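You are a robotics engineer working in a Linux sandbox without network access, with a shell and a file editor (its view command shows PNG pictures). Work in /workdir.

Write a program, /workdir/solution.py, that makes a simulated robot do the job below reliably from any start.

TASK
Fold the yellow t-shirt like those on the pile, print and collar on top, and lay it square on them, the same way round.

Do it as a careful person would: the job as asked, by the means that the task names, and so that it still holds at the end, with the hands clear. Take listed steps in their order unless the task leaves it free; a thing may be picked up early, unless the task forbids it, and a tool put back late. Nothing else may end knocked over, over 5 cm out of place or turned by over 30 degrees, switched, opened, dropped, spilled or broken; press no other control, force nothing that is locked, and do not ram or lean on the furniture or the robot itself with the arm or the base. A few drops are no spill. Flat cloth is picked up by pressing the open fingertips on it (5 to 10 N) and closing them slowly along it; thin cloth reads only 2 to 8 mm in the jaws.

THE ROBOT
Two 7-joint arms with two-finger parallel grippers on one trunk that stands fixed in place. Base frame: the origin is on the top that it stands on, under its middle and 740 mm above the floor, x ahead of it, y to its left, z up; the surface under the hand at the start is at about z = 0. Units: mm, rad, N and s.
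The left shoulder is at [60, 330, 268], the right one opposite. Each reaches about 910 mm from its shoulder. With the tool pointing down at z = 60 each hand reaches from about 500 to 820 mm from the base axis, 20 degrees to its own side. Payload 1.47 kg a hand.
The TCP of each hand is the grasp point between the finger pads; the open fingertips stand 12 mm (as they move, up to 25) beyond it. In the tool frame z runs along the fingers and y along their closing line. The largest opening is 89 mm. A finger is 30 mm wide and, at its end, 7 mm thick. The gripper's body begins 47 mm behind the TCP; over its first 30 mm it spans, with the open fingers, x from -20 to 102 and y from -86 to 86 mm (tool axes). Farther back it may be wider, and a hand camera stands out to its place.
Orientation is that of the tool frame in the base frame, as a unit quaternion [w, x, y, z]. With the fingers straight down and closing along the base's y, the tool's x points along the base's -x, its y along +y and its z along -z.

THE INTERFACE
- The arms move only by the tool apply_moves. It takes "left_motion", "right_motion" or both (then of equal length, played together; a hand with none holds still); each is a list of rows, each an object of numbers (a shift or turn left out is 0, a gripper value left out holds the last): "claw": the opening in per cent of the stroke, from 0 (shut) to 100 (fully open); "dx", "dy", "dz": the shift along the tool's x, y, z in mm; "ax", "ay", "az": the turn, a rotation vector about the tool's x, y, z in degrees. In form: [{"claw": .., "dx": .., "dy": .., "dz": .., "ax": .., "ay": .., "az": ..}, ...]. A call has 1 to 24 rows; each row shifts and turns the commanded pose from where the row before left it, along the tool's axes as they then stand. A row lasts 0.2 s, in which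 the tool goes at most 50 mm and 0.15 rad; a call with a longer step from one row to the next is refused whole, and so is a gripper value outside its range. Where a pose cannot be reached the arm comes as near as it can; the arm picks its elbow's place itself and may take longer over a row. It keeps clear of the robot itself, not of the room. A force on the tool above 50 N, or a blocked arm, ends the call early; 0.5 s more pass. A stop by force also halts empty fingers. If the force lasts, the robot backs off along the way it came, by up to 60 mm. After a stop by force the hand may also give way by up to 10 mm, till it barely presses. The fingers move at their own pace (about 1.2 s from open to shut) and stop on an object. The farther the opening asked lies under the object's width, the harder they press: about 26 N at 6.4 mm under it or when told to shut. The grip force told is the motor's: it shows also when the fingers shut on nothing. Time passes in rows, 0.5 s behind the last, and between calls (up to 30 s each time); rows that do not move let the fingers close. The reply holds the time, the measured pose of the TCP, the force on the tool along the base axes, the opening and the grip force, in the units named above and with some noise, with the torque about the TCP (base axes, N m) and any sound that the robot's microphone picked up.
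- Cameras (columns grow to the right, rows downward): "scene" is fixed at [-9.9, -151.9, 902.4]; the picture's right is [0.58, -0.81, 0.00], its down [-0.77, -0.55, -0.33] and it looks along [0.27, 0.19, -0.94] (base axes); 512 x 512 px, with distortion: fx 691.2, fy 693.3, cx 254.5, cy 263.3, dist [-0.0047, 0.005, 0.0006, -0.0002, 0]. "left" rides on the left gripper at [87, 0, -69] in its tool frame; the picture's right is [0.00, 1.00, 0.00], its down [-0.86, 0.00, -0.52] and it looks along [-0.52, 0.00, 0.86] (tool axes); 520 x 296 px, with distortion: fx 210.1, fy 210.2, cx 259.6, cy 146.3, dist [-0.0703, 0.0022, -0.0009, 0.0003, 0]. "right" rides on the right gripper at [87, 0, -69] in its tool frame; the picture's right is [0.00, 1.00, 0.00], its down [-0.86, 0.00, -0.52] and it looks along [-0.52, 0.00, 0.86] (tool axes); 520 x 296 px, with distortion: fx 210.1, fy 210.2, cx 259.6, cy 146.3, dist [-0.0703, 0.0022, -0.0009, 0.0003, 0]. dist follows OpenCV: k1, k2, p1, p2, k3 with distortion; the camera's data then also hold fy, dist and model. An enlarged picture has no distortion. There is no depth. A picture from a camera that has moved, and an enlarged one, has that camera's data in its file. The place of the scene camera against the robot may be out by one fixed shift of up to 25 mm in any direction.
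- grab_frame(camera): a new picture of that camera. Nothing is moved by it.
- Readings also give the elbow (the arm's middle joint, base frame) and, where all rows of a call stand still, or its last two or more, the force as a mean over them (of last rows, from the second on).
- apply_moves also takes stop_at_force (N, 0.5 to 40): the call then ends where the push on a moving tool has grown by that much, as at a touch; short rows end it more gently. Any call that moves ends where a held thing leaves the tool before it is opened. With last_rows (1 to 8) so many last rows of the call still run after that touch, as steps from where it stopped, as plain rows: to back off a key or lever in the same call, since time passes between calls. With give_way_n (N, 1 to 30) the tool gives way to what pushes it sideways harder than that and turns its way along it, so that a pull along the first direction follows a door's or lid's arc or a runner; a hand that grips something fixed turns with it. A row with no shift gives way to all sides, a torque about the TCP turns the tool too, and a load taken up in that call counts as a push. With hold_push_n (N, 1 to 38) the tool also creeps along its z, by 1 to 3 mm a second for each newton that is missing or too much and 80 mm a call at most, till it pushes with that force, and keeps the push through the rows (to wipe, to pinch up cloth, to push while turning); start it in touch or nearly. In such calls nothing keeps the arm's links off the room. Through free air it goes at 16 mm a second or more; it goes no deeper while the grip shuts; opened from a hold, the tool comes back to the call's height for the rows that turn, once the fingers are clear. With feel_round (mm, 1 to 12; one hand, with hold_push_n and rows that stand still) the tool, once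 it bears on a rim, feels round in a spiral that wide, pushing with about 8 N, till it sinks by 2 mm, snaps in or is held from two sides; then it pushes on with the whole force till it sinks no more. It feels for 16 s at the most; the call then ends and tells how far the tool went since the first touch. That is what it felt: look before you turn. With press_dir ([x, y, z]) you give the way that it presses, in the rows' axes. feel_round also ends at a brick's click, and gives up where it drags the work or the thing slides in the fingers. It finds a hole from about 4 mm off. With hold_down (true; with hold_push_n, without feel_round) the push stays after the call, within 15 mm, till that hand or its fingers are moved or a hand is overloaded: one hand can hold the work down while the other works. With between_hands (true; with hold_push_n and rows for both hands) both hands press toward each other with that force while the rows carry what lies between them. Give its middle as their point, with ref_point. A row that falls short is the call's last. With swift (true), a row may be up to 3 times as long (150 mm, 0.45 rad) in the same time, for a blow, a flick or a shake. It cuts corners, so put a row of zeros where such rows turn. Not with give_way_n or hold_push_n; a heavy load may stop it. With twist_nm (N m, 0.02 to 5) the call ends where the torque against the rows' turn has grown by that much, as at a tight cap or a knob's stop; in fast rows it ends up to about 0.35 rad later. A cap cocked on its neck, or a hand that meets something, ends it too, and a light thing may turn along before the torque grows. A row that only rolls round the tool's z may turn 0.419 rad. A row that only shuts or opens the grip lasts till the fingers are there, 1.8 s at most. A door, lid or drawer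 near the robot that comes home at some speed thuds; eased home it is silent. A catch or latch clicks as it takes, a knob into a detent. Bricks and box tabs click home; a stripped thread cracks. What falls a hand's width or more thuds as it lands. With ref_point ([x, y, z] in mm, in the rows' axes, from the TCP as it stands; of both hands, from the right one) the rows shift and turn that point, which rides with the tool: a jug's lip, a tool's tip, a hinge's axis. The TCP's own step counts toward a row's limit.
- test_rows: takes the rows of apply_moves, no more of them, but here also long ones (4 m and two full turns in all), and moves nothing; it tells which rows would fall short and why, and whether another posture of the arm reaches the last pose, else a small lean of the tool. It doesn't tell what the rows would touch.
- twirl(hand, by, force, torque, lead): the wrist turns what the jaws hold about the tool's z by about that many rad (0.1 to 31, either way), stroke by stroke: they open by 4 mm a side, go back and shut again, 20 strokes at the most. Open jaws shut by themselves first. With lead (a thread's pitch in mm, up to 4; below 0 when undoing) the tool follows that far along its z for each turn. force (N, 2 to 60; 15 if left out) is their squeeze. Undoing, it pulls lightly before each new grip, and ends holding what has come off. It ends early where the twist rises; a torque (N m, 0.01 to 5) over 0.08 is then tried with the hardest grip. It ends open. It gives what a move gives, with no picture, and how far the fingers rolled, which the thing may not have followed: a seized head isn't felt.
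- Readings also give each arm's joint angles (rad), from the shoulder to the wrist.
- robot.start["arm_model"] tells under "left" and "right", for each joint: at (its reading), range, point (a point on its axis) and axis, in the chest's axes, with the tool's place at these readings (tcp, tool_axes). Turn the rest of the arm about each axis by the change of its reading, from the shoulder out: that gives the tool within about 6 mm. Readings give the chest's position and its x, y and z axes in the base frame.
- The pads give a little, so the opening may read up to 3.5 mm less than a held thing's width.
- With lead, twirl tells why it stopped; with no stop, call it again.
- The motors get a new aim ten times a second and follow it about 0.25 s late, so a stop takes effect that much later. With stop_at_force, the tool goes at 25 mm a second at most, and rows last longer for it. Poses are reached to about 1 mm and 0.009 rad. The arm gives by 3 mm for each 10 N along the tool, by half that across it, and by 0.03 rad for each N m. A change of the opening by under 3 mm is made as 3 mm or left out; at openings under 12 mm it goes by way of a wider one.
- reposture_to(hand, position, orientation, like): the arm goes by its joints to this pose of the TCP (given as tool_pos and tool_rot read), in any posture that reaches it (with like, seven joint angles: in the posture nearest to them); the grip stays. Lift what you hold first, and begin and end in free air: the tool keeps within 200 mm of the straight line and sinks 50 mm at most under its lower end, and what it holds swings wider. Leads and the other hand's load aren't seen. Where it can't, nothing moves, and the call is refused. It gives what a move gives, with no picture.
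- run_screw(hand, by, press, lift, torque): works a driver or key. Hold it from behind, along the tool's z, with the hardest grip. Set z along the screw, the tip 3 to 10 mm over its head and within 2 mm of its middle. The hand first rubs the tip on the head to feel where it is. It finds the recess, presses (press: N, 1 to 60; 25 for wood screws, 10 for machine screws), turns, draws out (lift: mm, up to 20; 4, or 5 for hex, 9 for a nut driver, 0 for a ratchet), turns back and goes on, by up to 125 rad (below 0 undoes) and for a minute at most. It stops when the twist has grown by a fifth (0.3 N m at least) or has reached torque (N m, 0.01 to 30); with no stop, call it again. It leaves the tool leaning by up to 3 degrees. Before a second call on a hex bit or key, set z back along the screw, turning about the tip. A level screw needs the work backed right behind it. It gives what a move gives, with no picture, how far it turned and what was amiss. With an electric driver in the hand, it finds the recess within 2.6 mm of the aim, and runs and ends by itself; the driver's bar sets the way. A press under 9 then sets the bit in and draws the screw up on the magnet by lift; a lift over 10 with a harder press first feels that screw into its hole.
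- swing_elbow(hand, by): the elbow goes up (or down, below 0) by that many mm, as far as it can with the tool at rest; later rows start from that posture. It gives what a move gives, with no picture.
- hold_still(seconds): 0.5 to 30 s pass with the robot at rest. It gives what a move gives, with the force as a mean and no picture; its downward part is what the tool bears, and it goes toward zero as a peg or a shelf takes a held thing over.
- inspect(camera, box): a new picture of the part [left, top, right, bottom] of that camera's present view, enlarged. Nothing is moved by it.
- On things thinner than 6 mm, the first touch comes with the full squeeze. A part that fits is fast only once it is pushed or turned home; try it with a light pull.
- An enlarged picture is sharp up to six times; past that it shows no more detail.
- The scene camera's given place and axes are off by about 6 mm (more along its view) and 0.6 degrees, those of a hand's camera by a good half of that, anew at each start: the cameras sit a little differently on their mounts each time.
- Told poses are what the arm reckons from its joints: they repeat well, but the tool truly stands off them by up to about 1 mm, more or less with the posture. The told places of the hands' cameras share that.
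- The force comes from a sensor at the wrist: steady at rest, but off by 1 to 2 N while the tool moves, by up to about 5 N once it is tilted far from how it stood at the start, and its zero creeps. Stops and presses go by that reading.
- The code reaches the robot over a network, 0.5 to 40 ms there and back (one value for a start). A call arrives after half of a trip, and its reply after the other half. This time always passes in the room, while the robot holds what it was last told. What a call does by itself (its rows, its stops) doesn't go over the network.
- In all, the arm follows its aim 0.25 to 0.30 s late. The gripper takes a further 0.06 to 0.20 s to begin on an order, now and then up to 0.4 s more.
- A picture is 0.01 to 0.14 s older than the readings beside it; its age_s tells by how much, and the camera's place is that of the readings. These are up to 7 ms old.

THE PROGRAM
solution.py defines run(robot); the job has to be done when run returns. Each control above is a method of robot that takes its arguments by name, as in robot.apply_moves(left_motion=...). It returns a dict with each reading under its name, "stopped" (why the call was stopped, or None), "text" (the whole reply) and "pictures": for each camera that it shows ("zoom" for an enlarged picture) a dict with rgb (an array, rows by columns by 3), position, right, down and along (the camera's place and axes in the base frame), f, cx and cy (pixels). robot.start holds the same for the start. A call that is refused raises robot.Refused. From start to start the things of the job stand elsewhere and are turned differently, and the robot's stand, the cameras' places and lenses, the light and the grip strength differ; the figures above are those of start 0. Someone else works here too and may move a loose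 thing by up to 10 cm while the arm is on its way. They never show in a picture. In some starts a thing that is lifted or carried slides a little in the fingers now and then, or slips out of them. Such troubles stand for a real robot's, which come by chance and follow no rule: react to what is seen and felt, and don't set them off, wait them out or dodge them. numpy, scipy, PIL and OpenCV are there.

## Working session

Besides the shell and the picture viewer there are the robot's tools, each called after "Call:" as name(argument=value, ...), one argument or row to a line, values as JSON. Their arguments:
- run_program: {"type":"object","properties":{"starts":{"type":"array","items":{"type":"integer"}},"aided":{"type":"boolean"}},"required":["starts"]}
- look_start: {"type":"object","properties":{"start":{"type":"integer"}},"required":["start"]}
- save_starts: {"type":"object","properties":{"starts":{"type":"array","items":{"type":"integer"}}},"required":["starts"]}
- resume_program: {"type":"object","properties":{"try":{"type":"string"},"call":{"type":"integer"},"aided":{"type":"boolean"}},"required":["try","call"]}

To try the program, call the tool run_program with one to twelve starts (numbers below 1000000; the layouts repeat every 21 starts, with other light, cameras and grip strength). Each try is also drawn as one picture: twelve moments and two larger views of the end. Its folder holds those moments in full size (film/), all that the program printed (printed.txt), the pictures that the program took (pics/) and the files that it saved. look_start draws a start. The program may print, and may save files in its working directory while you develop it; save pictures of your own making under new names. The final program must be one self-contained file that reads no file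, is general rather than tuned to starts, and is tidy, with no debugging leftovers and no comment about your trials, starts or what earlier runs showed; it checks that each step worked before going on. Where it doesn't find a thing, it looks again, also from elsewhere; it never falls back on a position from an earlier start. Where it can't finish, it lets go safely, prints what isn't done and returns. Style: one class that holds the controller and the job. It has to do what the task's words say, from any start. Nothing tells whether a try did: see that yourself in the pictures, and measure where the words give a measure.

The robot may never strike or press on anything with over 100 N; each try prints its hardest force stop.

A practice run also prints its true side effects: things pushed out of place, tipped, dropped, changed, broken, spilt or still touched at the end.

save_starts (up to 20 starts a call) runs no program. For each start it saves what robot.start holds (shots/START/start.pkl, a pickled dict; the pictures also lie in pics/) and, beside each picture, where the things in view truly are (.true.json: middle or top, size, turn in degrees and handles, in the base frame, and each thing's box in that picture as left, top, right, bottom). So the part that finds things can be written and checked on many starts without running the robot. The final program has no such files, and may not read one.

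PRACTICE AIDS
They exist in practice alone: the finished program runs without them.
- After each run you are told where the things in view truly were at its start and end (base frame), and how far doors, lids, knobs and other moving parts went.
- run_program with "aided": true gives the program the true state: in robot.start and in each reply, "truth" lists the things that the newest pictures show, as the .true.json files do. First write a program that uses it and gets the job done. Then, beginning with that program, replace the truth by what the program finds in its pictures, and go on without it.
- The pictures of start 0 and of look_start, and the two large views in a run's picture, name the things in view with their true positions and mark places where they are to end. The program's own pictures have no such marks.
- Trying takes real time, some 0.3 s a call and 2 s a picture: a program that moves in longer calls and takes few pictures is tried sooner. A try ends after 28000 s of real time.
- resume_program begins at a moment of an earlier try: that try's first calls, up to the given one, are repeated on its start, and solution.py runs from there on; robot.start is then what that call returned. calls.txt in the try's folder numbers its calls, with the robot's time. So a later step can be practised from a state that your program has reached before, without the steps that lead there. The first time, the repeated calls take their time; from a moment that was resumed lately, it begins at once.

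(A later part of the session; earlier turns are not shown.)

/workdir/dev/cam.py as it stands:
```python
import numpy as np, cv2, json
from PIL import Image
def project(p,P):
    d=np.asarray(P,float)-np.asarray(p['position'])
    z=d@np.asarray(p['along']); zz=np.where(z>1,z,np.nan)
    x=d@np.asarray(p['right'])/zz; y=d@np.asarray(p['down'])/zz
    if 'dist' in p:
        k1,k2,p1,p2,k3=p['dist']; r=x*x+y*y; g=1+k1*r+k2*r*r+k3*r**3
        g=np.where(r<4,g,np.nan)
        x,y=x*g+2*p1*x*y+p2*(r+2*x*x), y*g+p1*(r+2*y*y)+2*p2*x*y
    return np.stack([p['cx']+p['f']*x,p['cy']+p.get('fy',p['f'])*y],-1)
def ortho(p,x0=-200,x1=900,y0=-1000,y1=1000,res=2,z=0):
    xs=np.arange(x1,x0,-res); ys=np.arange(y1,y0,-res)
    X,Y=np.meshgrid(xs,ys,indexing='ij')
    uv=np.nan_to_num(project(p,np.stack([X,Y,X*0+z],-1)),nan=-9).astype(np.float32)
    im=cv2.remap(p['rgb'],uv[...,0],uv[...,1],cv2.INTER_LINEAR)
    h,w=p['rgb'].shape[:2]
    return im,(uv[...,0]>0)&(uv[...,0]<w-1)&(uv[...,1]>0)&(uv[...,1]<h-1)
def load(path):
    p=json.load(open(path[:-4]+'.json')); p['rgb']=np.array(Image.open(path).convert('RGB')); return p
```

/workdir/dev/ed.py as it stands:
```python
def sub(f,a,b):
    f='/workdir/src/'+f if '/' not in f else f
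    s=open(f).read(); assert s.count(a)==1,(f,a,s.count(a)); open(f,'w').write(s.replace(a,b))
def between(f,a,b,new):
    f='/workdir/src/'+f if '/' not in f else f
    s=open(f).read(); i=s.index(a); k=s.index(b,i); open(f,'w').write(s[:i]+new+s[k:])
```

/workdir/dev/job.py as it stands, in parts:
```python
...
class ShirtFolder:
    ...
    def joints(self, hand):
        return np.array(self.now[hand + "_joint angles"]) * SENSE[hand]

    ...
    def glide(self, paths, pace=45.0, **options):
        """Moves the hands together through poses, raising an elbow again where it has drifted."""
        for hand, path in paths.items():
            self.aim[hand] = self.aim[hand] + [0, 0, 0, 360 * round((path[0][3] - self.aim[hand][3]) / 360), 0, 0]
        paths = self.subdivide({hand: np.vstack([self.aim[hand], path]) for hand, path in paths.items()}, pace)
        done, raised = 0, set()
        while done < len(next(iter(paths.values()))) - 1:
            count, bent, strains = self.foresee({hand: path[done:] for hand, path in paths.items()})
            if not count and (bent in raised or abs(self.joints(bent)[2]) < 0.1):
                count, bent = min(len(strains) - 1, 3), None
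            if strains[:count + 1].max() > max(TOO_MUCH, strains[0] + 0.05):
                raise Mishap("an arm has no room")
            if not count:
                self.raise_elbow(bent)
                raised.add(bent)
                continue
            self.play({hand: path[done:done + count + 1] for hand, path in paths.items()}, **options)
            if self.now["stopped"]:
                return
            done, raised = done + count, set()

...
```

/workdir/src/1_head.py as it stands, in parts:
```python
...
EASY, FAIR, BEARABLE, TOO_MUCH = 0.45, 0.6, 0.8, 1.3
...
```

```bash
cd /workdir; cat dev/devjob.py dev/emu.py dev/emuall.sh dev/build.sh tmp/d0.py; cat solution.py; ls runs | tail -20
```

```text
import sys,time,pickle,glob,os,traceback
sys.path.insert(0,'/workdir/dev')
from job import *
np.set_printoptions(precision=1,suppress=True,linewidth=200)
class Proxy:
    def __init__(s,robot,n=0): s._r=robot; s.n=n; s.Refused=robot.Refused; s.start=robot.start; s.truth=robot.start.get('truth'); s.t=0
    def __getattr__(s,name):
        f=getattr(s._r,name)
        def g(**k):
            s.n+=1; r=f(**k)
            if r.get('truth') and r.get('pictures'): s.truth=r['truth']
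            s.t=r.get('t',s.t)
            return r
        return g
STATE=('far','ends','pile','home','spot','aim','holding','extra','stacked','mounts','misses','barred')
class Dev(ShirtFolder):
    def __init__(s,robot,resume=None):
        s.t0=time.time(); s.extra={}
        super().__init__(Proxy(robot,resume[1] if resume else 0))
        if resume:
            f=glob.glob('/workdir/runs/%s*/state_%03d.pkl'%resume)[0]
            for k,v in pickle.load(open(f,'rb')).items(): setattr(s,k,v)
    def save(s):
        pickle.dump({k:getattr(s,k) for k in STATE if hasattr(s,k)},open('state_%03d.pkl'%s.robot.n,'wb'))
    def note(s,*w):
        if getattr(s,'plans',0): w=w+('plans',*s.plans[-4:]); s.plans=[]
        with open('log.txt','a') as f: print(f'[{time.time()-s.t0:.0f}s t={s.robot.t:.0f} c{s.robot.n}]',*w,file=f)
    def command(s,name,**k):
        super().command(name,**k)
        q=s.now
        extra=[l for l in q['text'].split('\n') if not l.startswith(('left_','right_','chest','t:')) and 'joints allow' not in l and 'as much as was asked' not in l]
        with open('moves.txt','a') as f:
            print(f'[{time.time()-s.t0:.0f}s t={s.robot.t:.0f} c{s.robot.n}]',name,{a:(len(b) if 'motion' in a else b) for a,b in k.items() if a not in('position','orientation','like')},*[f"{h[0]}:{np.round(s.measured(h)).astype(int).tolist()} F{q[h+'_wrist_force']} T{q[h+'_wrist_torque']} o{q[h+'_opening']} q3={q[h+'_joint angles'][2]:.1f} e{np.round(q[h+'_elbow']).astype(int).tolist()}" for h in HANDS],q['stopped'] or '',extra or '',file=f)
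    def shirt_truth(s):
        return next((t for t in s.robot.truth or [] if t['name']=='yellow t-shirt'),None)
    def snap(s,hand,*a):
        p=super().snap(hand,*a); t=s.shirt_truth()
        n=len(glob.glob('pics/*.png'))
        pickle.dump(dict(picture=p[-1],view=p,truth=s.robot.truth,far=s.far,ends=s.ends,pile=s.pile),open('snap_%03d.pkl'%s.robot.n,'wb'))
        if t: s.note('  true',np.round(t['own_corners'])[:,:3].astype(int).tolist(),'neck',t['neck'],t['lies_open'])
        return p
    def peek(s,tag,cams=('left','right')):
        for c in cams: s.robot.grab_frame(camera=c)
        t=s.shirt_truth()
        if t: s.note('  peek',tag,np.round(t['own_corners'])[:,:3].astype(int).tolist(),'neck',t['neck'])
    def release(s,*a,**k):
        look=s.stacked and len(s.holding)==2
        if look: s.peek('before release')
        super().release(*a,**k)
        if look: s.peek('after release')
    def plan(s,*a):
        p=super().plan(*a); s.plans=getattr(s,'plans',[])+[f'{p.cost:.0f}/{p.strain:.2f}']; return p
def traced(name,save=False):
    def f(s,*a,**k):
        if save: s.save()
        s.note('>',name,*[np.round(x) if isinstance(x,np.ndarray) else x for x in a if not isinstance(x,(Cloth,dict,Push,Packet))],*[x[:3] for x in a if isinstance(x,Push)])
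        r=getattr(ShirtFolder,name)(s,*a,**k)
        if name in('find_pile','check_pile'): s.note('  pile',s.pile,round(s.far),np.round(s.ends))
        if name=='see_shirt': s.note('  area',len(r.points)*4,'print',len(r.printed)*4)
        if name=='stretch': s.note('  span',length((s.aim['left']-s.aim['right'])[:2]).round(),s.now['stopped'])
        if name=='pinch': s.note('  grip',[s.now[h+'_opening'] for h in a[0]])
        return r
    setattr(Dev,name,f)
for n in 'find_pile check_pile see_shirt return_pile'.split(): traced(n,True)
for n in 'halve tuck trail spread stretch lay_out fold_side stack shove bring_pile pinch take_away set_down'.split(): traced(n)
"emu.py SEED LAYOUT... : the job's moves on a kinematic stand-in"
import sys,time,traceback; sys.path.insert(0,'/workdir/dev')
import job
from job import *
from offline import LAY,A,Off,FLAT,STRIP,PACKET,SLEEVED
np.set_printoptions(precision=2,suppress=True,linewidth=170)
LOW=A(-6.28,-2.05,-6.28,-0.19,-6.28,-1.69,-6.28); HIGH=A(6.28,2.09,6.28,3.2,6.28,3.14,6.28)
class Refused(Exception): pass
class Fake:
    Refused=Refused
    def __init__(s):
        s.j=ShirtFolder.__new__(ShirtFolder); s.q={h:s.j.upright_posture(h,s.j.rest_pose(h))[0] for h in HANDS}; s.o={h:88. for h in HANDS}; s.n=s.rep=0
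    def frame(s,h):
        _,t,p=s.j.chain(h,s.q[h]); return p,t[6]@FLANGE
    def reply(s):
        s.n+=1; r={'stopped':None}
        for h in HANDS:
            p,a=s.frame(h); x,y,z,w=Rotation.from_matrix(a).as_quat()
            r.update({h+'_tool_pos':p,h+'_tool_rot':[w,x,y,z],h+'_opening':s.o[h],h+'_joint angles':s.q[h]*SENSE[h]})
        return r
    def hold_still(s,seconds): return s.reply()
    def reposture_to(s,hand,position,orientation,like):
        s.rep+=1; s.q[hand]=np.array(like)*SENSE[hand]; return s.reply()
    def apply_moves(s,**k):
        for h in HANDS:
            rows=k.get(h+'_motion')
            if not rows: continue
            p,a=s.frame(h); P=[]
            for r in rows:
                if 'claw' in r: s.o[h]=max(r['claw']*.89,7)
                p=p+a@A(*[r.get(c,0) for c in('dx','dy','dz')]); a=a@Rotation.from_rotvec([r.get(c,0) for c in('ax','ay','az')],degrees=True).as_matrix()
                y,pi,ro=Rotation.from_matrix(a).as_euler('ZYX',degrees=True); P.append([*(p+FINGER*a[:,2]),y,pi,ro-180])
            P=np.array(P)
            if 'hold_push_n' in k: P[:,2]-=np.linspace(0,1,len(P))**.3*(P[-1,2]-6)
            s.q[h]=s.j.track(h,s.q[h],P)[-1]
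        return s.reply()
class Emu(ShirtFolder):
    shape=Off.shape; tee=Off.tee
    def __init__(s,k,rng):
        super().__init__(Fake()); f,a,b,x,y,t=LAY[k]; s.far=f+rng.normal(0,3); s.ends=(a,b); s.pile=Pile(A(x,y)+rng.normal(0,4,2),wrap(t+90),215,181,60); s.log=[]; s.out=[]
    def plan(s,st,pile,*a):
        p=super().plan(st,pile,*a); s.log.append((p,pile)); return p
    def snap(s,*a): return None
    def check_pile(s): s.look(above(s.pile.centre,60),0,470.)
    def crease_seen(s,*a): pass
    def stretch(s,m): pass
    def shove(s,p,n):
        a=s.pile.centre; super().shove(p,n); s.out.append(f'[{p.hand[0]}>{s.pile.centre.round().astype(int)}]')
    def see_shirt(s):
        s.look(above([s.middle_line(),np.clip(s.spot[1],-520,520)],0),90,590.); return s.heap
    def step(s,tag,f,*a):
        s.log=[]; r0=s.robot.rep
        try:
            r=f(*a); e='' if r is not False else ' FALSE'
        except Mishap as m:
            tb=traceback.extract_tb(m.__traceback__); e=f' !!{m} in {">".join(t.name+":"+str(t.lineno) for t in tb[1:])} '+' '.join(f'{h[0]}{s.aim[h].astype(int).tolist()} q{s.joints(h)}' for h in HANDS)
            if 'reach' in e:
                from why import why
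                p,pile=min(s.log,key=lambda a:a[0].strain); p=p._replace(paths={h:np.vstack([q[h] for q in p.paths]) for h in p.paths[0]}); e+='\n   '+why(s,p,pile,vars(job))
            s.holding=set()
            for h in HANDS: s.robot.q[h]=s.upright_posture(h,s.rest_pose(h))[0]; s.aim[h]=s.rest_pose(h)
            s.now=s.robot.reply(); e+='\n'
        best=min((p for p,_ in s.log[-4:]),key=lambda p:p.cost,default=None) if tag!='stack' else s.log[-1][0]
        s.out.append(f'{tag}'+(f':{best.cost:.0f}/{best.strain:.2f}' if best else '')+e)
        if tag not in('room','bring','return'):
            try: s.see_shirt()
            except Mishap as m: s.out.append(f'!!look {m}')
def scenario(k,seed,early=True):
    rng=np.random.default_rng(seed*100+k); N=lambda sd,n=None:rng.normal(0,sd,n)
    j=Emu(k,rng); s=j.pile_side(); j.out.append(f'== {k}')
    hy={1:200,8:180}.get(k,j.pile.centre[1]-s*330); j.heap=j.shape([A(280,hy)+110*unit(a) for a in range(0,360,30)]); j.spot=A(280,hy)
    ta=j.take_away
    def away(pl,z,g): ta(pl,z,g); g=g[0][0][0]; j.heap=j.shape([g+110*unit(a) for a in range(0,360,30)]); j.spot=g
    j.take_away=away; j.step('room',j.make_room); s=j.pile_side(); w=j.work_centre()
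    if early:
        j.step('trail',j.trail,j.heap,j.spot+110*unit(rng.uniform(0,360)))
        y=j.wide_centre(285); x=min(390,j.far-130); long=j.shape(np.array([(x,y-260),(x+60,y),(x,y+250),(x-60,y)])+N(20,(4,2)))
        j.step('trail',j.trail,long,j.far_ends(long)[seed%2]); j.step('spread',j.spread,long,j.far_ends(long),1,False)
        end=min(j.far-35,515); y=j.wide_centre(245); c=j.tee(Lie(A(min(j.far-70,515),y)+N(10,2),unit(180+N(10))),SLEEVED)
        for q in (1,-1): j.step('spread2',j.spread,c,[A(max(end-290,200),y+q*120),A(end,y-q*240)],-1,False)
        hem=j.find_hem(c)
        if hem:
            for up in (True,False): j.step('lay',j.lay_out,c,hem,up)
    lie=Lie(w-A(0,s*212)+N(8,2),unit(90*s+N(3))); c=j.tee(lie,FLAT); hem=j.find_hem(c); j.spot=w
    if early:
        j.step('relay',j.lay_out,c,hem,False); j.step('respread',j.spread,c,j.sleeve_tips(c,hem),-1,True)
    for q in (1,-1): j.step('fold',j.fold_side,j.flap(c,lie,q),lie,q)
    j.step('halve',j.halve,j.tee(Lie(placed(lie,14,0),lie.axis),STRIP),lie)
    l3=Lie(placed(lie,412,0),-lie.axis); c=j.tee(l3,PACKET); pk=j.packet_in(c._replace(printed=np.tile(placed(l3,270,0),(1000,1))),l3)
    j.step('bring',j.bring_pile,c,pk); j.step('stack',j.stack,pk); j.pile=laden(j.pile); j.step('return',j.return_pile)
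    return ' '.join(j.out)
if __name__=='__main__':
    seed=int(sys.argv[1])
    for k in map(int,sys.argv[2:]):
        t=time.time(); print(scenario(k,abs(seed),seed>=0),f'{time.time()-t:.0f}s',flush=True)
cd /workdir; export OMP_NUM_THREADS=1 OPENBLAS_NUM_THREADS=1
python dev/emu.py $1 0 1 2 3 4 5 6 7 8 9 > tmp/off1.txt 2>&1 &
python dev/emu.py $1 10 11 12 13 14 15 16 17 18 19 20 > tmp/off2.txt 2>&1; wait; cat tmp/off1.txt tmp/off2.txt | cut -c1-520
cd /workdir; cat src/1_head.py src/2_init.py src/3_plan.py src/4_move.py src/5_see.py src/6_job.py > dev/job.py
import sys; sys.path.insert(0,'/workdir/dev')
from emu import *
k=int(sys.argv[1]); seed=int(sys.argv[2])
def foresee(s,paths):
    r=ShirtFolder.foresee(s,paths)
    if s.stacked and s.holding:
        print(r[0],r[1],r[2][:8],[ (s.aim[h].astype(int).tolist(),s.joints(h)[2].round(2)) for h in HANDS])
        J={h:s.track(h,s.joints(h),paths[h]) for h in paths}; B={h:s.balls(h,J[h]) for h in J}; U={h:s.balls(h,s.upright_posture(h,paths[h])[0]) for h in J}
        for a,b,t in ((B,B,'real'),(U,B,'left up'),(B,U,'right up'),(U,U,'both')):
            g=np.linalg.norm(a['left'][:,:,None]-b['right'][:,None],axis=-1)-RADII[:,None]-RADII
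            print('   ',t,g.min((1,2))[:10].round(),np.unravel_index(g[:10].argmin(),g[:10].shape))
    return r
Emu.foresee=foresee
print(scenario(k,seed))
import sys; sys.path.insert(0,'/workdir/dev')
from devjob import *
class Late(Exception): pass
class Timed(Dev):
    def make_room(s):
        if time.time()-s.t0>2350: raise Late()
        return super().make_room()
def run(robot):
    import job; job.ROUNDS=1; job.SPREAD_MOVES=12
    j=Timed(robot)
    try: j.run()
    except Exception: j.note(traceback.format_exc())
    j.note('END'); j.save()
    if j.pile:
        try: j.look(above(j.pile.centre,60),0,470.); j.rest()
        except Exception: j.note(traceback.format_exc())
046_start27
046_start29
046_start30
046_start33
046_start34
046_start36
046_start37
046_start41
047_start42
047_start43
047_start44
047_start46
047_start47
047_start48
047_start50
047_start55
047_start57
047_start58
047_start61
047_start62
```

```bash
cd /workdir; export OMP_NUM_THREADS=1; python tmp/d0.py 0 1 2>&1 | tail -40 | cut -c1-400
```

```text
24 None [0. 0. 0. 0. 0. 0. 0. 0.] [([290, 103, 90, 0, 0, 0], np.float64(-0.07)), ([434, 102, 90, 0, 12, 0], np.float64(0.06))]
    real [32. 32. 32. 32. 32. 32. 32. 32. 32. 31.] (np.int64(9), np.int64(17), np.int64(13))
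    left up [32. 32. 32. 32. 32. 32. 32. 32. 32. 31.] (np.int64(9), np.int64(17), np.int64(13))
    right up [32. 32. 32. 32. 32. 32. 32. 32. 32. 31.] (np.int64(9), np.int64(17), np.int64(13))
    both [32. 32. 32. 32. 32. 32. 32. 32. 32. 31.] (np.int64(9), np.int64(17), np.int64(13))
6 right [0.   0.   0.   0.   0.   0.   0.   1.03] [([199, -148, 288, -53, 0, 0], np.float64(-0.32)), ([283, -263, 288, -53, 21, -9], np.float64(-0.27))]
    real [46. 50. 49. 48. 49. 49. 51. 53. 53. 53.] (np.int64(0), np.int64(17), np.int64(15))
    left up [46. 50. 49. 48. 49. 49. 51. 53. 53. 53.] (np.int64(0), np.int64(17), np.int64(15))
    right up [46. 50. 49. 48. 49. 49. 51. 53. 53. 53.] (np.int64(0), np.int64(17), np.int64(15))
    both [46. 50. 49. 48. 49. 49. 51. 53. 53. 53.] (np.int64(0), np.int64(17), np.int64(15))
0 right [ 0.    1.03  3.92  8.07 12.93 17.99 22.87 27.27] [([173, -246, 288, -76, 0, -12], np.float64(-0.38)), ([206, -386, 288, -76, 24, -24], np.float64(-0.46))]
    real [51. 53. 53. 53. 52. 51. 50. 49.] (np.int64(7), np.int64(15), np.int64(0))
    left up [51. 53. 53. 53. 52. 51. 50. 49.] (np.int64(7), np.int64(15), np.int64(0))
    right up [51. 53. 53. 53. 52. 51. 50. 49.] (np.int64(7), np.int64(15), np.int64(0))
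    both [51. 53. 53. 53. 52. 51. 50. 49.] (np.int64(7), np.int64(15), np.int64(0))
1 right [0.   0.   0.36 1.44 2.91 4.52 6.06 7.42] [([173, -246, 288, -76, 0, -12], np.float64(-0.38)), ([206, -386, 287, -76, 24, -24], np.float64(-0.0))]
    real [51. 53. 53. 53. 52. 51. 50. 49.] (np.int64(7), np.int64(15), np.int64(0))
    left up [51. 53. 53. 53. 52. 51. 50. 49.] (np.int64(7), np.int64(15), np.int64(0))
    right up [51. 53. 53. 53. 52. 51. 50. 49.] (np.int64(7), np.int64(15), np.int64(0))
    both [51. 53. 53. 53. 52. 51. 50. 49.] (np.int64(7), np.int64(15), np.int64(0))
0 right [0.   0.36 1.44 2.91 4.52 6.06 7.42] [([170, -259, 288, -81, -3, -13], np.float64(-0.4)), ([196, -400, 288, -79, 22, -20], np.float64(-0.05))]
    real [53. 53. 53. 52. 51. 50. 49.] (np.int64(6), np.int64(15), np.int64(0))
    left up [53. 53. 53. 52. 51. 50. 49.] (np.int64(6), np.int64(15), np.int64(0))
    right up [53. 53. 53. 52. 51. 50. 49.] (np.int64(6), np.int64(15), np.int64(0))
    both [53. 53. 53. 52. 51. 50. 49.] (np.int64(6), np.int64(15), np.int64(0))
== 0 room trail:1/0.00 trail:1/0.00 spread:2/0.00 spread2:2/0.00 spread2:2/0.02 lay:12/0.02 lay:9/0.01 relay:10/0.06 respread:6/0.00 fold:6/0.02 fold:4/0.00 halve:10/0.02 bring:22/0.16 stack:30/0.16 !!an arm has no room in stack:1387>glide:540 l[170, -259, 288, -81, -3, -13] q[-0.99  0.44 -0.4   1.28 -0.08  1.42  0.09] r[196, -400, 288, -79, 22, -20] q[-0.48 -0.62 -0.05  2.34  0.02  1.94  0.81]
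 return
```

```bash
cd /workdir; grep -v "  true" runs/047_start47/log.txt | cut -c1-200 | head -90; cat dev/snaps.py
```

```text
[1s t=1 c1] > find_pile
[56s t=37 c26] calibrated left 5 [364.1 271.1  59.9  -1.5   0.9   3.1] [-2.   0.3 -0.7] [2.2]
[60s t=39 c29]   pile Pile(centre=array([328.3, 252.6]), collar=np.float64(-147.7243537902832), length=np.float64(217.5292707492651), width=np.float64(182.1250038240267), top=np.float64(59.93905741313
[60s t=39 c29] > see_shirt
[64s t=41 c32]   area 35264 print 0
[70s t=41 c32] > shove 4 ('right', array([228.7, 189.7,  -5.9, 212.3,  12. ,   0. ]), array([-1,  0])) plans 29/0.04
[99s t=60 c38] > check_pile
[108s t=66 c42]   pile Pile(centre=array([400.3, 304.4]), collar=np.float64(-147.03059768676758), length=np.float64(217.5292707492651), width=np.float64(182.1250038240267), top=np.float64(59.939057413
[108s t=66 c42] > see_shirt
[113s t=69 c45]   area 35224 print 0
[117s t=69 c45] > shove 4 ('left', array([454.8, 220.4,  -5.9, 303. ,  12. ,   0. ]), array([ 0, -1])) plans 28/0.14
[142s t=83 c49] > check_pile
[146s t=85 c52]   pile Pile(centre=array([356.1, 372.2]), collar=np.float64(-147.03059768676758), length=np.float64(217.5292707492651), width=np.float64(182.1250038240267), top=np.float64(59.939057413
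[146s t=85 c52] > see_shirt
[152s t=89 c55]   area 35284 print 0
[152s t=89 c55] > trail [244.  38.]
[153s t=89 c55] > pinch 50 plans 2/0.00
[197s t=98 c59]   grip [4.4]
[356s t=111 c63] > see_shirt
[365s t=118 c68]   area 48868 print 528
[365s t=118 c68] > trail [496. -58.]
[365s t=118 c68] > pinch 50 plans 0/0.00
[438s t=129 c72]   grip [4.0]
[545s t=141 c76] > see_shirt
[557s t=149 c81]   area 56284 print 4980
[557s t=149 c81] > spread [array([380., 186.]), array([ 390., -294.])] 1 True
[558s t=149 c81] > pinch plans 1/0.00
[607s t=160 c86]   grip [4.0, 3.6]
[645s t=163 c87] > stretch 22.87730075533443
[658s t=164 c88]   span 480.0 None
[726s t=171 c91] > see_shirt
[734s t=177 c96]   area 85980 print 5584
[734s t=177 c96] > spread [array([272., -10.]), array([ 526., -316.])] -1 True
[734s t=177 c96] > pinch plans 2/0.00
[817s t=191 c101]   grip [5.2, 3.6]
[854s t=194 c102] > stretch 63.160434264105874
[872s t=196 c103]   span 411.0 stopped in row 5 (right hand): the force on the tool changed by as much as was asked; the commanded pose now lies on the row's line, as far along as the tool got
[947s t=204 c106] > see_shirt
[956s t=210 c111]   area 129916 print 5020
[957s t=210 c111] > lay_out [array([534. , 107.8]), array([ 531.6, -204.5])] True
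[958s t=210 c111] > pinch 40 [-1.  0.] plans 6/0.01
[1001s t=223 c116]   grip [4.0, 4.8]
[1258s t=248 c126] > see_shirt
[1266s t=255 c131]   area 121492 print 0
[1266s t=255 c131] > spread [array([516., 106.]), array([178.,  98.])] -1 False
[1267s t=255 c131] > pinch plans 3/0.00
[1319s t=268 c136]   grip [3.2, 4.0]
[1365s t=272 c137] > stretch 92.28172043869421
[1385s t=274 c138]   span 322.0 stopped in row 3 (left hand): the force on the tool changed by as much as was asked; the commanded pose now lies on the row's line, as far along as the tool got
[1468s t=283 c142] > see_shirt
[1478s t=289 c147]   area 114028 print 0
[1478s t=289 c147] > lay_out [array([525.2, 121.6]), array([ 533.9, -204.6])] False
[1479s t=289 c147] > pinch 40 [-1. -0.] plans 9/0.01
[1513s t=299 c152]   grip [4.4, 3.2]
[1710s t=321 c160] > see_shirt
[1719s t=326 c165]   area 120888 print 0
[1719s t=326 c165] > spread [array([568.,  62.]), array([200., 114.])] -1 False
[1720s t=326 c165] > pinch plans 3/0.00
[1830s t=342 c170]   grip [2.4, 4.0]
[1900s t=346 c171] the cloth slipped out
[1900s t=346 c171] > set_down [[(array([390. , 166.6]), 540), (array([390. , -32.3]), 360), (array([ 390. , -231.1]), 180), (array([ 390., -430.]), 25)], [(array([ 390., -430.]), 540), (array([ 390. ,
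[2090s t=367 c180] > see_shirt plans 1/0.00
[2100s t=373 c185]   area 47964 print 0
[2100s t=373 c185] > trail [ 392. -462.]
[2101s t=373 c185] > pinch 50 plans 0/0.00
[2134s t=384 c190]   grip [4.4]
[2247s t=396 c194] > see_shirt
[2262s t=404 c198]   area 52736 print 0
[2262s t=404 c198] > spread [array([378., 208.]), array([ 418., -280.])] 1 False
[2262s t=404 c198] > pinch plans 1/0.00
[2306s t=415 c203]   grip [6.8, 2.8]
[2339s t=418 c204] > stretch 19.094197805459316
[2354s t=419 c205]   span 480.0 None
[2447s t=427 c208] Traceback (most recent call last):
  File "solution.py", line 11, in run
    try: j.run()
         ~~~~~^^
  File "/workdir/dev/job.py", line 1600, in run
    self.fold_and_stack()
    ~~~~~~~~~~~~~~~~~~~^^
  File "/workdir/dev/job.py", line 1584, in fold_and_stack
    cloth, packet = self.fold()
                    ~~~~~~~~~^^
  File "/workdir/dev/job.py", line 1571, in fold
    _, lie = self.fold_sides(*self.flatten())
                              ~~~~~~~~~~~~^^
  File "/workdir/dev/job.py", line 1162, in flatten
    cloth = self.make_room()
  File "solution.py", line 6, in make_room
    if time.time()-s.t0>2350: raise Late()
"snaps.py 'RUNGLOB:n1,n2|all' ... [box=x0,x1,y0,y1] [res=2] : top views of the program's looks"
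import sys,glob,pickle; sys.path.insert(0,'/workdir/dev')
from cam import *
box=(60,640,-420,380); res=2; z=3; files=[]
for a in sys.argv[1:]:
    if a.startswith('box='): box=[int(v) for v in a[4:].split(',')]
    elif a.startswith('res='): res=float(a[4:])
    elif a.startswith('z='): z=float(a[2:])
    else:
        r,_,ns=a.partition(':')
        for d in sorted(glob.glob('/workdir/runs/%s'%(r if 'start' in r else r+'*'))):
            fs=sorted(glob.glob(d+'/snap_*.pkl'))
            if ns.startswith('s'): fs=eval('fs[%s]'%ns[1:].replace('..',':'))
            elif ns: fs=[f for f in fs if str(int(f[-7:-4])) in ns.split(',')]
            files+=fs
ims=[]; x0,x1,y0,y1=box
px=lambda p:(int((y1-p[1])/res),int((x1-p[0])/res))
for f in files:
    d=pickle.load(open(f,'rb')); im=ortho(d['picture'],*box,res,z)[0].copy()
    for x in range(-(-x0//100)*100,x1,100): im[px((x,0))[1]-1,::5]=255
    for y in range(-(-y0//100)*100,y1,100): im[::5,px((0,y))[0]-1]=255 if y else (255,0,0)
    for t in d['truth'] or []:
        if 'own_corners' in t:
            for n,p in zip('HHSSN',t['own_corners']+[t['neck']]): cv2.putText(im,n,(px(p)[0]-4,px(p)[1]+4),0,.4,(255,0,0),1)
    cv2.putText(im,f.split('/')[-2].replace('_start','s')+' c'+f[-7:-4],(4,14),0,.45,(255,255,255),1); ims.append(im)
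cols=max(1,1650//ims[0].shape[1])
while len(ims)>cols and len(ims)%cols: ims.append(ims[0]*0)
Image.fromarray(np.vstack([np.hstack(ims[i:i+cols]) for i in range(0,len(ims),cols)])).save('/workdir/tmp/a.png')
```

```bash
cd /workdir; python - <<'E'
import sys; sys.path.insert(0,'dev')
from ed import *
sub('4_move','''            if not count and (bent in raised or abs(self.joints(bent)[2]) < 0.1):
                count, bent = min(len(strains) - 1, 3), None
''','''            if not count and (bent in raised or abs(self.joints(bent)[2]) < 0.03):
                count = 1 + np.cumprod(strains[2:4] < BEARABLE).sum()
''')
E
bash dev/build.sh; export OMP_NUM_THREADS=1; python dev/emu.py 1 0 | cut -c1-400;  python dev/snaps.py 047_start47:96,111,131,147,165,185 box=60,640,-420,380 res=1.5
```

```text
== 0 room trail:1/0.00 trail:1/0.00 spread:2/0.00 spread2:2/0.00 spread2:2/0.02 lay:12/0.02 lay:9/0.01 relay:10/0.06 respread:6/0.00 fold:6/0.02 fold:4/0.00 halve:10/0.02 bring:22/0.16 stack:30/0.16 !!an arm has no room in stack:1387>glide:540 l[170, -259, 288, -81, -3, -13] q[-0.99  0.44 -0.4   1.28 -0.08  1.42  0.09] r[196, -400, 288, -79, 22, -20] q[-0.48 -0.62 -0.05  2.34  0.02  1.94  0.81]
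 return 20sTraceback (most recent call last):
  File "<stdin>", line 3, in <module>
  File "/workdir/dev/ed.py", line 3, in sub
    s=open(f).read(); assert s.count(a)==1,(f,a,s.count(a)); open(f,'w').write(s.replace(a,b))
      ~~~~^^^
FileNotFoundError: [Errno 2] No such file or directory: '/workdir/src/4_move'
```

View /workdir/tmp/a.png

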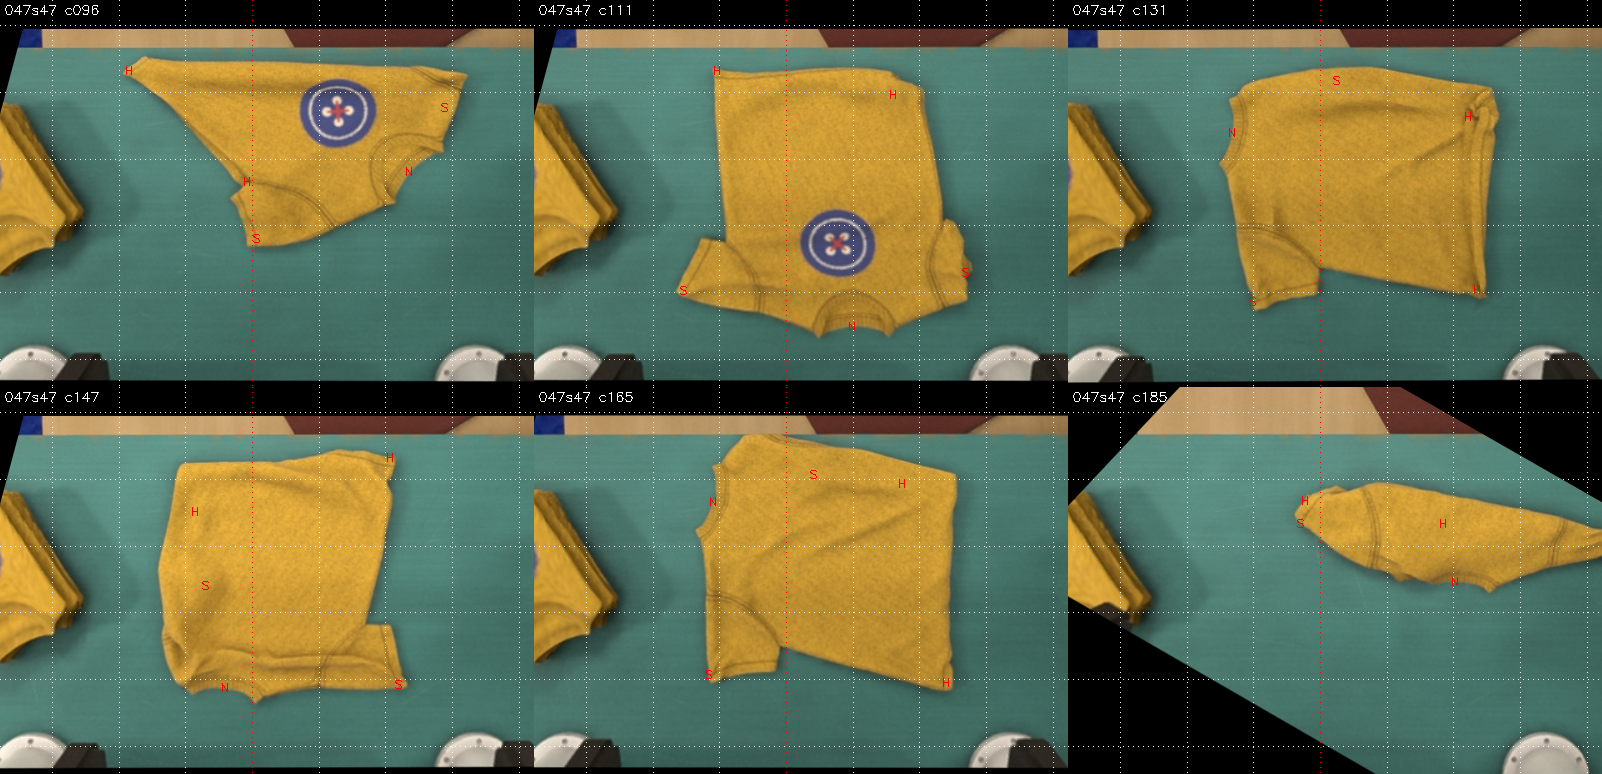

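```bash
cd /workdir; python - <<'E'
import sys; sys.path.insert(0,'dev')
from ed import *
sub('4_move.py','''            if not count and (bent in raised or abs(self.joints(bent)[2]) < 0.1):
                count, bent = min(len(strains) - 1, 3), None
''','''            if not count and (bent in raised or abs(self.joints(bent)[2]) < 0.03):
                count = 1 + np.cumprod(strains[2:4] < BEARABLE).sum()
''')
E
bash dev/build.sh; export OMP_NUM_THREADS=1; python dev/emu.py 1 0 | cut -c1-400; for r in 57 48 46 42 43; do echo == $r; grep -E "> (trail|spread|lay_out|fold_side|set_down)|area|slipped|missed|room|reach" runs/047_start$r/log.txt | cut -c1-110 | awk '{$1="";$2="";print}' | tr '\n' ';' | sed 's/array//g; s/print//g'; echo; done;  python dev/snaps.py 047_start57 box=60,640,-460,400 res=2.2
```

```text
== 0 room trail:1/0.00 trail:1/0.00 spread:2/0.00 spread2:2/0.00 spread2:2/0.02 lay:12/0.02 lay:9/0.01 relay:10/0.06 respread:6/0.00 fold:6/0.02 fold:4/0.00 halve:10/0.02 bring:22/0.16 stack:30/0.16 return 15s
== 57
  c32] area 34304  0;  c32] > trail [324. 42.];  c44] area 52268  0;  c44] > spread [([236., 88.]), ([ 360., -336.])] 1 False;  c59] area 67656  0;  c59] > spread [([290., -16.]), ([456., 226.])] -1 False;  c74] area 57128  0;  c74] > spread [([ 484., -138.]), ([ 180., -176.])] 1 False;  c90] area 53292  0;  c90] > spread [([ 214., -112.]), ([464., 168.])] -1 False;  c105] area 61360  0;  c105] > trail [176. 180.];  c117] area 52740  0;  c117] > trail [300. -12.];  c131] area 57720  0;  c131] > spread [([336., 344.]), ([ 428., -112.])] 1 False;  c146] area 68248  0;  c146] > spread [([266., 46.]), ([ 456., -260.])] -1 False;  c161] area 100628  0;  c161] > lay_out [([460.4, 172.6]), ([ 486.1, -123.3])] False;  c183] area 123364  0;  c183] > spread [([470.,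 76.]), ([ 76., 130.])] -1 False;  self.make_room();  line 6, in make_room;
== 48
  c32] area 34216  0;  c32] > trail [274. 288.];  c44] area 56124  0;  c44] > trail [486. 40.];  c57] area 57876  0;  c57] > spread [([254., 44.]), ([ 396., -342.])] 1 False;  c72] area 78472  5692;  c72] > spread [([318., 106.]), ([ 518., -228.])] -1 True;  c87] area 84576  6672;  c87] > spread [([480., -80.]), ([ 204., -226.])] 1 True;  c102] area 105648  6496;  c102] > spread [([220., 102.]), ([ 538., -174.])] -1 True;  c117] area 71408  4840;  c117] > trail [ 194. -252.];  c131] area 48264  0;  c131] > spread [([402., 408.]), ([314., -52.])] 1 False;  c146] area 100736  6080;  c146] > spread [([248., 118.]), ([ 560., -250.])] -1 True;  c161] area 116636  7252;  c161] > lay_out [([510.5, 157.8]), ([ 495.3, -143. ])] True;  c180] area 131524  0;  c180] > fold_side Lie(origin=([ 356.5, -210. ]), axis=([0., 1.])) -1;  c196] area 106616  0;  c196] > fold_side Lie(origin=([ 356.5, -210. ]), axis=([0., 1.])) 1;  c212] area 77944  0;
== 46
  c32] area 34700  0;  c32] > trail [198. 72.];  c46] area 51488  0;  c46] > trail [508. -42.];  c59] area 51824  0;  c59] > spread [([390., 170.]), ([ 400., -298.])] 1 False;  c74] area 84424  0;  c74] > spread [([326., 26.]), ([ 528., -312.])] -1 False;  c89] area 103556  0;  c89] > lay_out [([200.2, 159.7]), ([490.7, 76.3])] False;  c89] > spread [([ 194., -284.]), ([ 458., -260.])] -1 False;  c96] an arm has no room;  c96] > set_down [[(([390. , 150.9]), 540), (([390. , -42.7]), 360), (([ 390. , -23;  c109] area 43252  0;  c109] > trail [ 410. -466.];  c122] area 41856  0;  c122] > trail [ 498. -162.];  c135] area 54616  0;  c135] > spread [([382., 192.]), ([ 348., -264.])] 1 False;  c150] area 82480  1612;  c150] > spread [([302., 50.]), ([ 514., -324.])]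 -1 True;  c165] area 128680  4784;  c165] > lay_out [([538.8, 101.3]), ([ 531.9, -211.3])] True;  c185] area 142608  0;  c185] > fold_side Lie(origin=([ 360.6, -259. ]), axis=([0., 1.])) -1;  c201] area 110140  0;  c201] > fold_side Lie(origin=([ 360.6, -259. ]), axis=([0., 1.])) 1;  c217] area 77236  0;
== 42
  c34] area 35792  0;  c34] > trail [ 272. -194.];  c46] area 64404  0;  c46] > trail [310. 34.];  c59] area 51796  5900;  c59] > spread [([362., 188.]), ([ 388., -280.])] 1 True;  c74] area 78608  580;  c74] > lay_out [([ 522.2, -246.4]), ([282.8, -51.7])] False;  c74] > spread [([ 542., -254.]), ([424., 230.])] -1 False;  c89] area 101480  5268;  c89] > spread [([ 520., -126.]), ([ 198., -250.])] 1 True;  c98] area 101392  5252;  c98] > trail [ 198. -250.];  c111] area 62080  160;  c111] > spread [([418., 432.]), ([298., -12.])] 1 False;  c128] area 85732  2108;  c128] > spread [([292., 138.]), ([ 538., -220.])] -1 True;  c143] area 115652  6664;  c143] > lay_out [([540.7, 161.3]), ([ 525.6, -144.9])] True;  c164] area 141784  0;  c164] > fold_side Lie(origin=([361.5, 169.8]), axis=([-0., -1.])) 1;  c180] area 109288  0;  c180] > fold_side Lie(origin=([361.5, 169.8]), axis=([-0., -1.])) -1;  c196] area 75384  0;  c228] MISHAP an arm has no room;  c228] > set_down [[(([ 390. , -256.1]), 540), (([390. , -42.8]), 360), (([390. , 1;
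== 43
  c30] area 34972  0;  c34] > set_down [[(([ 360. , -408.7]), 520), (([ 360. , -408.7]), 70)]];  c45] area 27236  0;  c80] area 27200  0;  c80] > trail [ 302. -494.];  c94] area 42984  0;  c94] > trail [494. -38.];  c107] area 42556  0;  c107] > trail [346. -44.];  c120] area 52196  0;  c120] > spread [([390., 260.]), ([ 358., -218.])] 1 False;  c135] area 101896  5980;  c135] > spread [([260., 116.]), ([ 572., -240.])] -1 True;  c150] area 122208  6364;  c150] > lay_out [([542., 166.]), ([ 521.6, -143.9])] True;  c168] area 137604  0;  c168] > fold_side Lie(origin=([ 353., -183.]), axis=([0., 1.])) -1;  c184] area 106464  0;  c184] > fold_side Lie(origin=([ 353., -183.]), axis=([0., 1.])) 1;  c200] area 75152  0;  c207] MISHAP an arm has no room;
```

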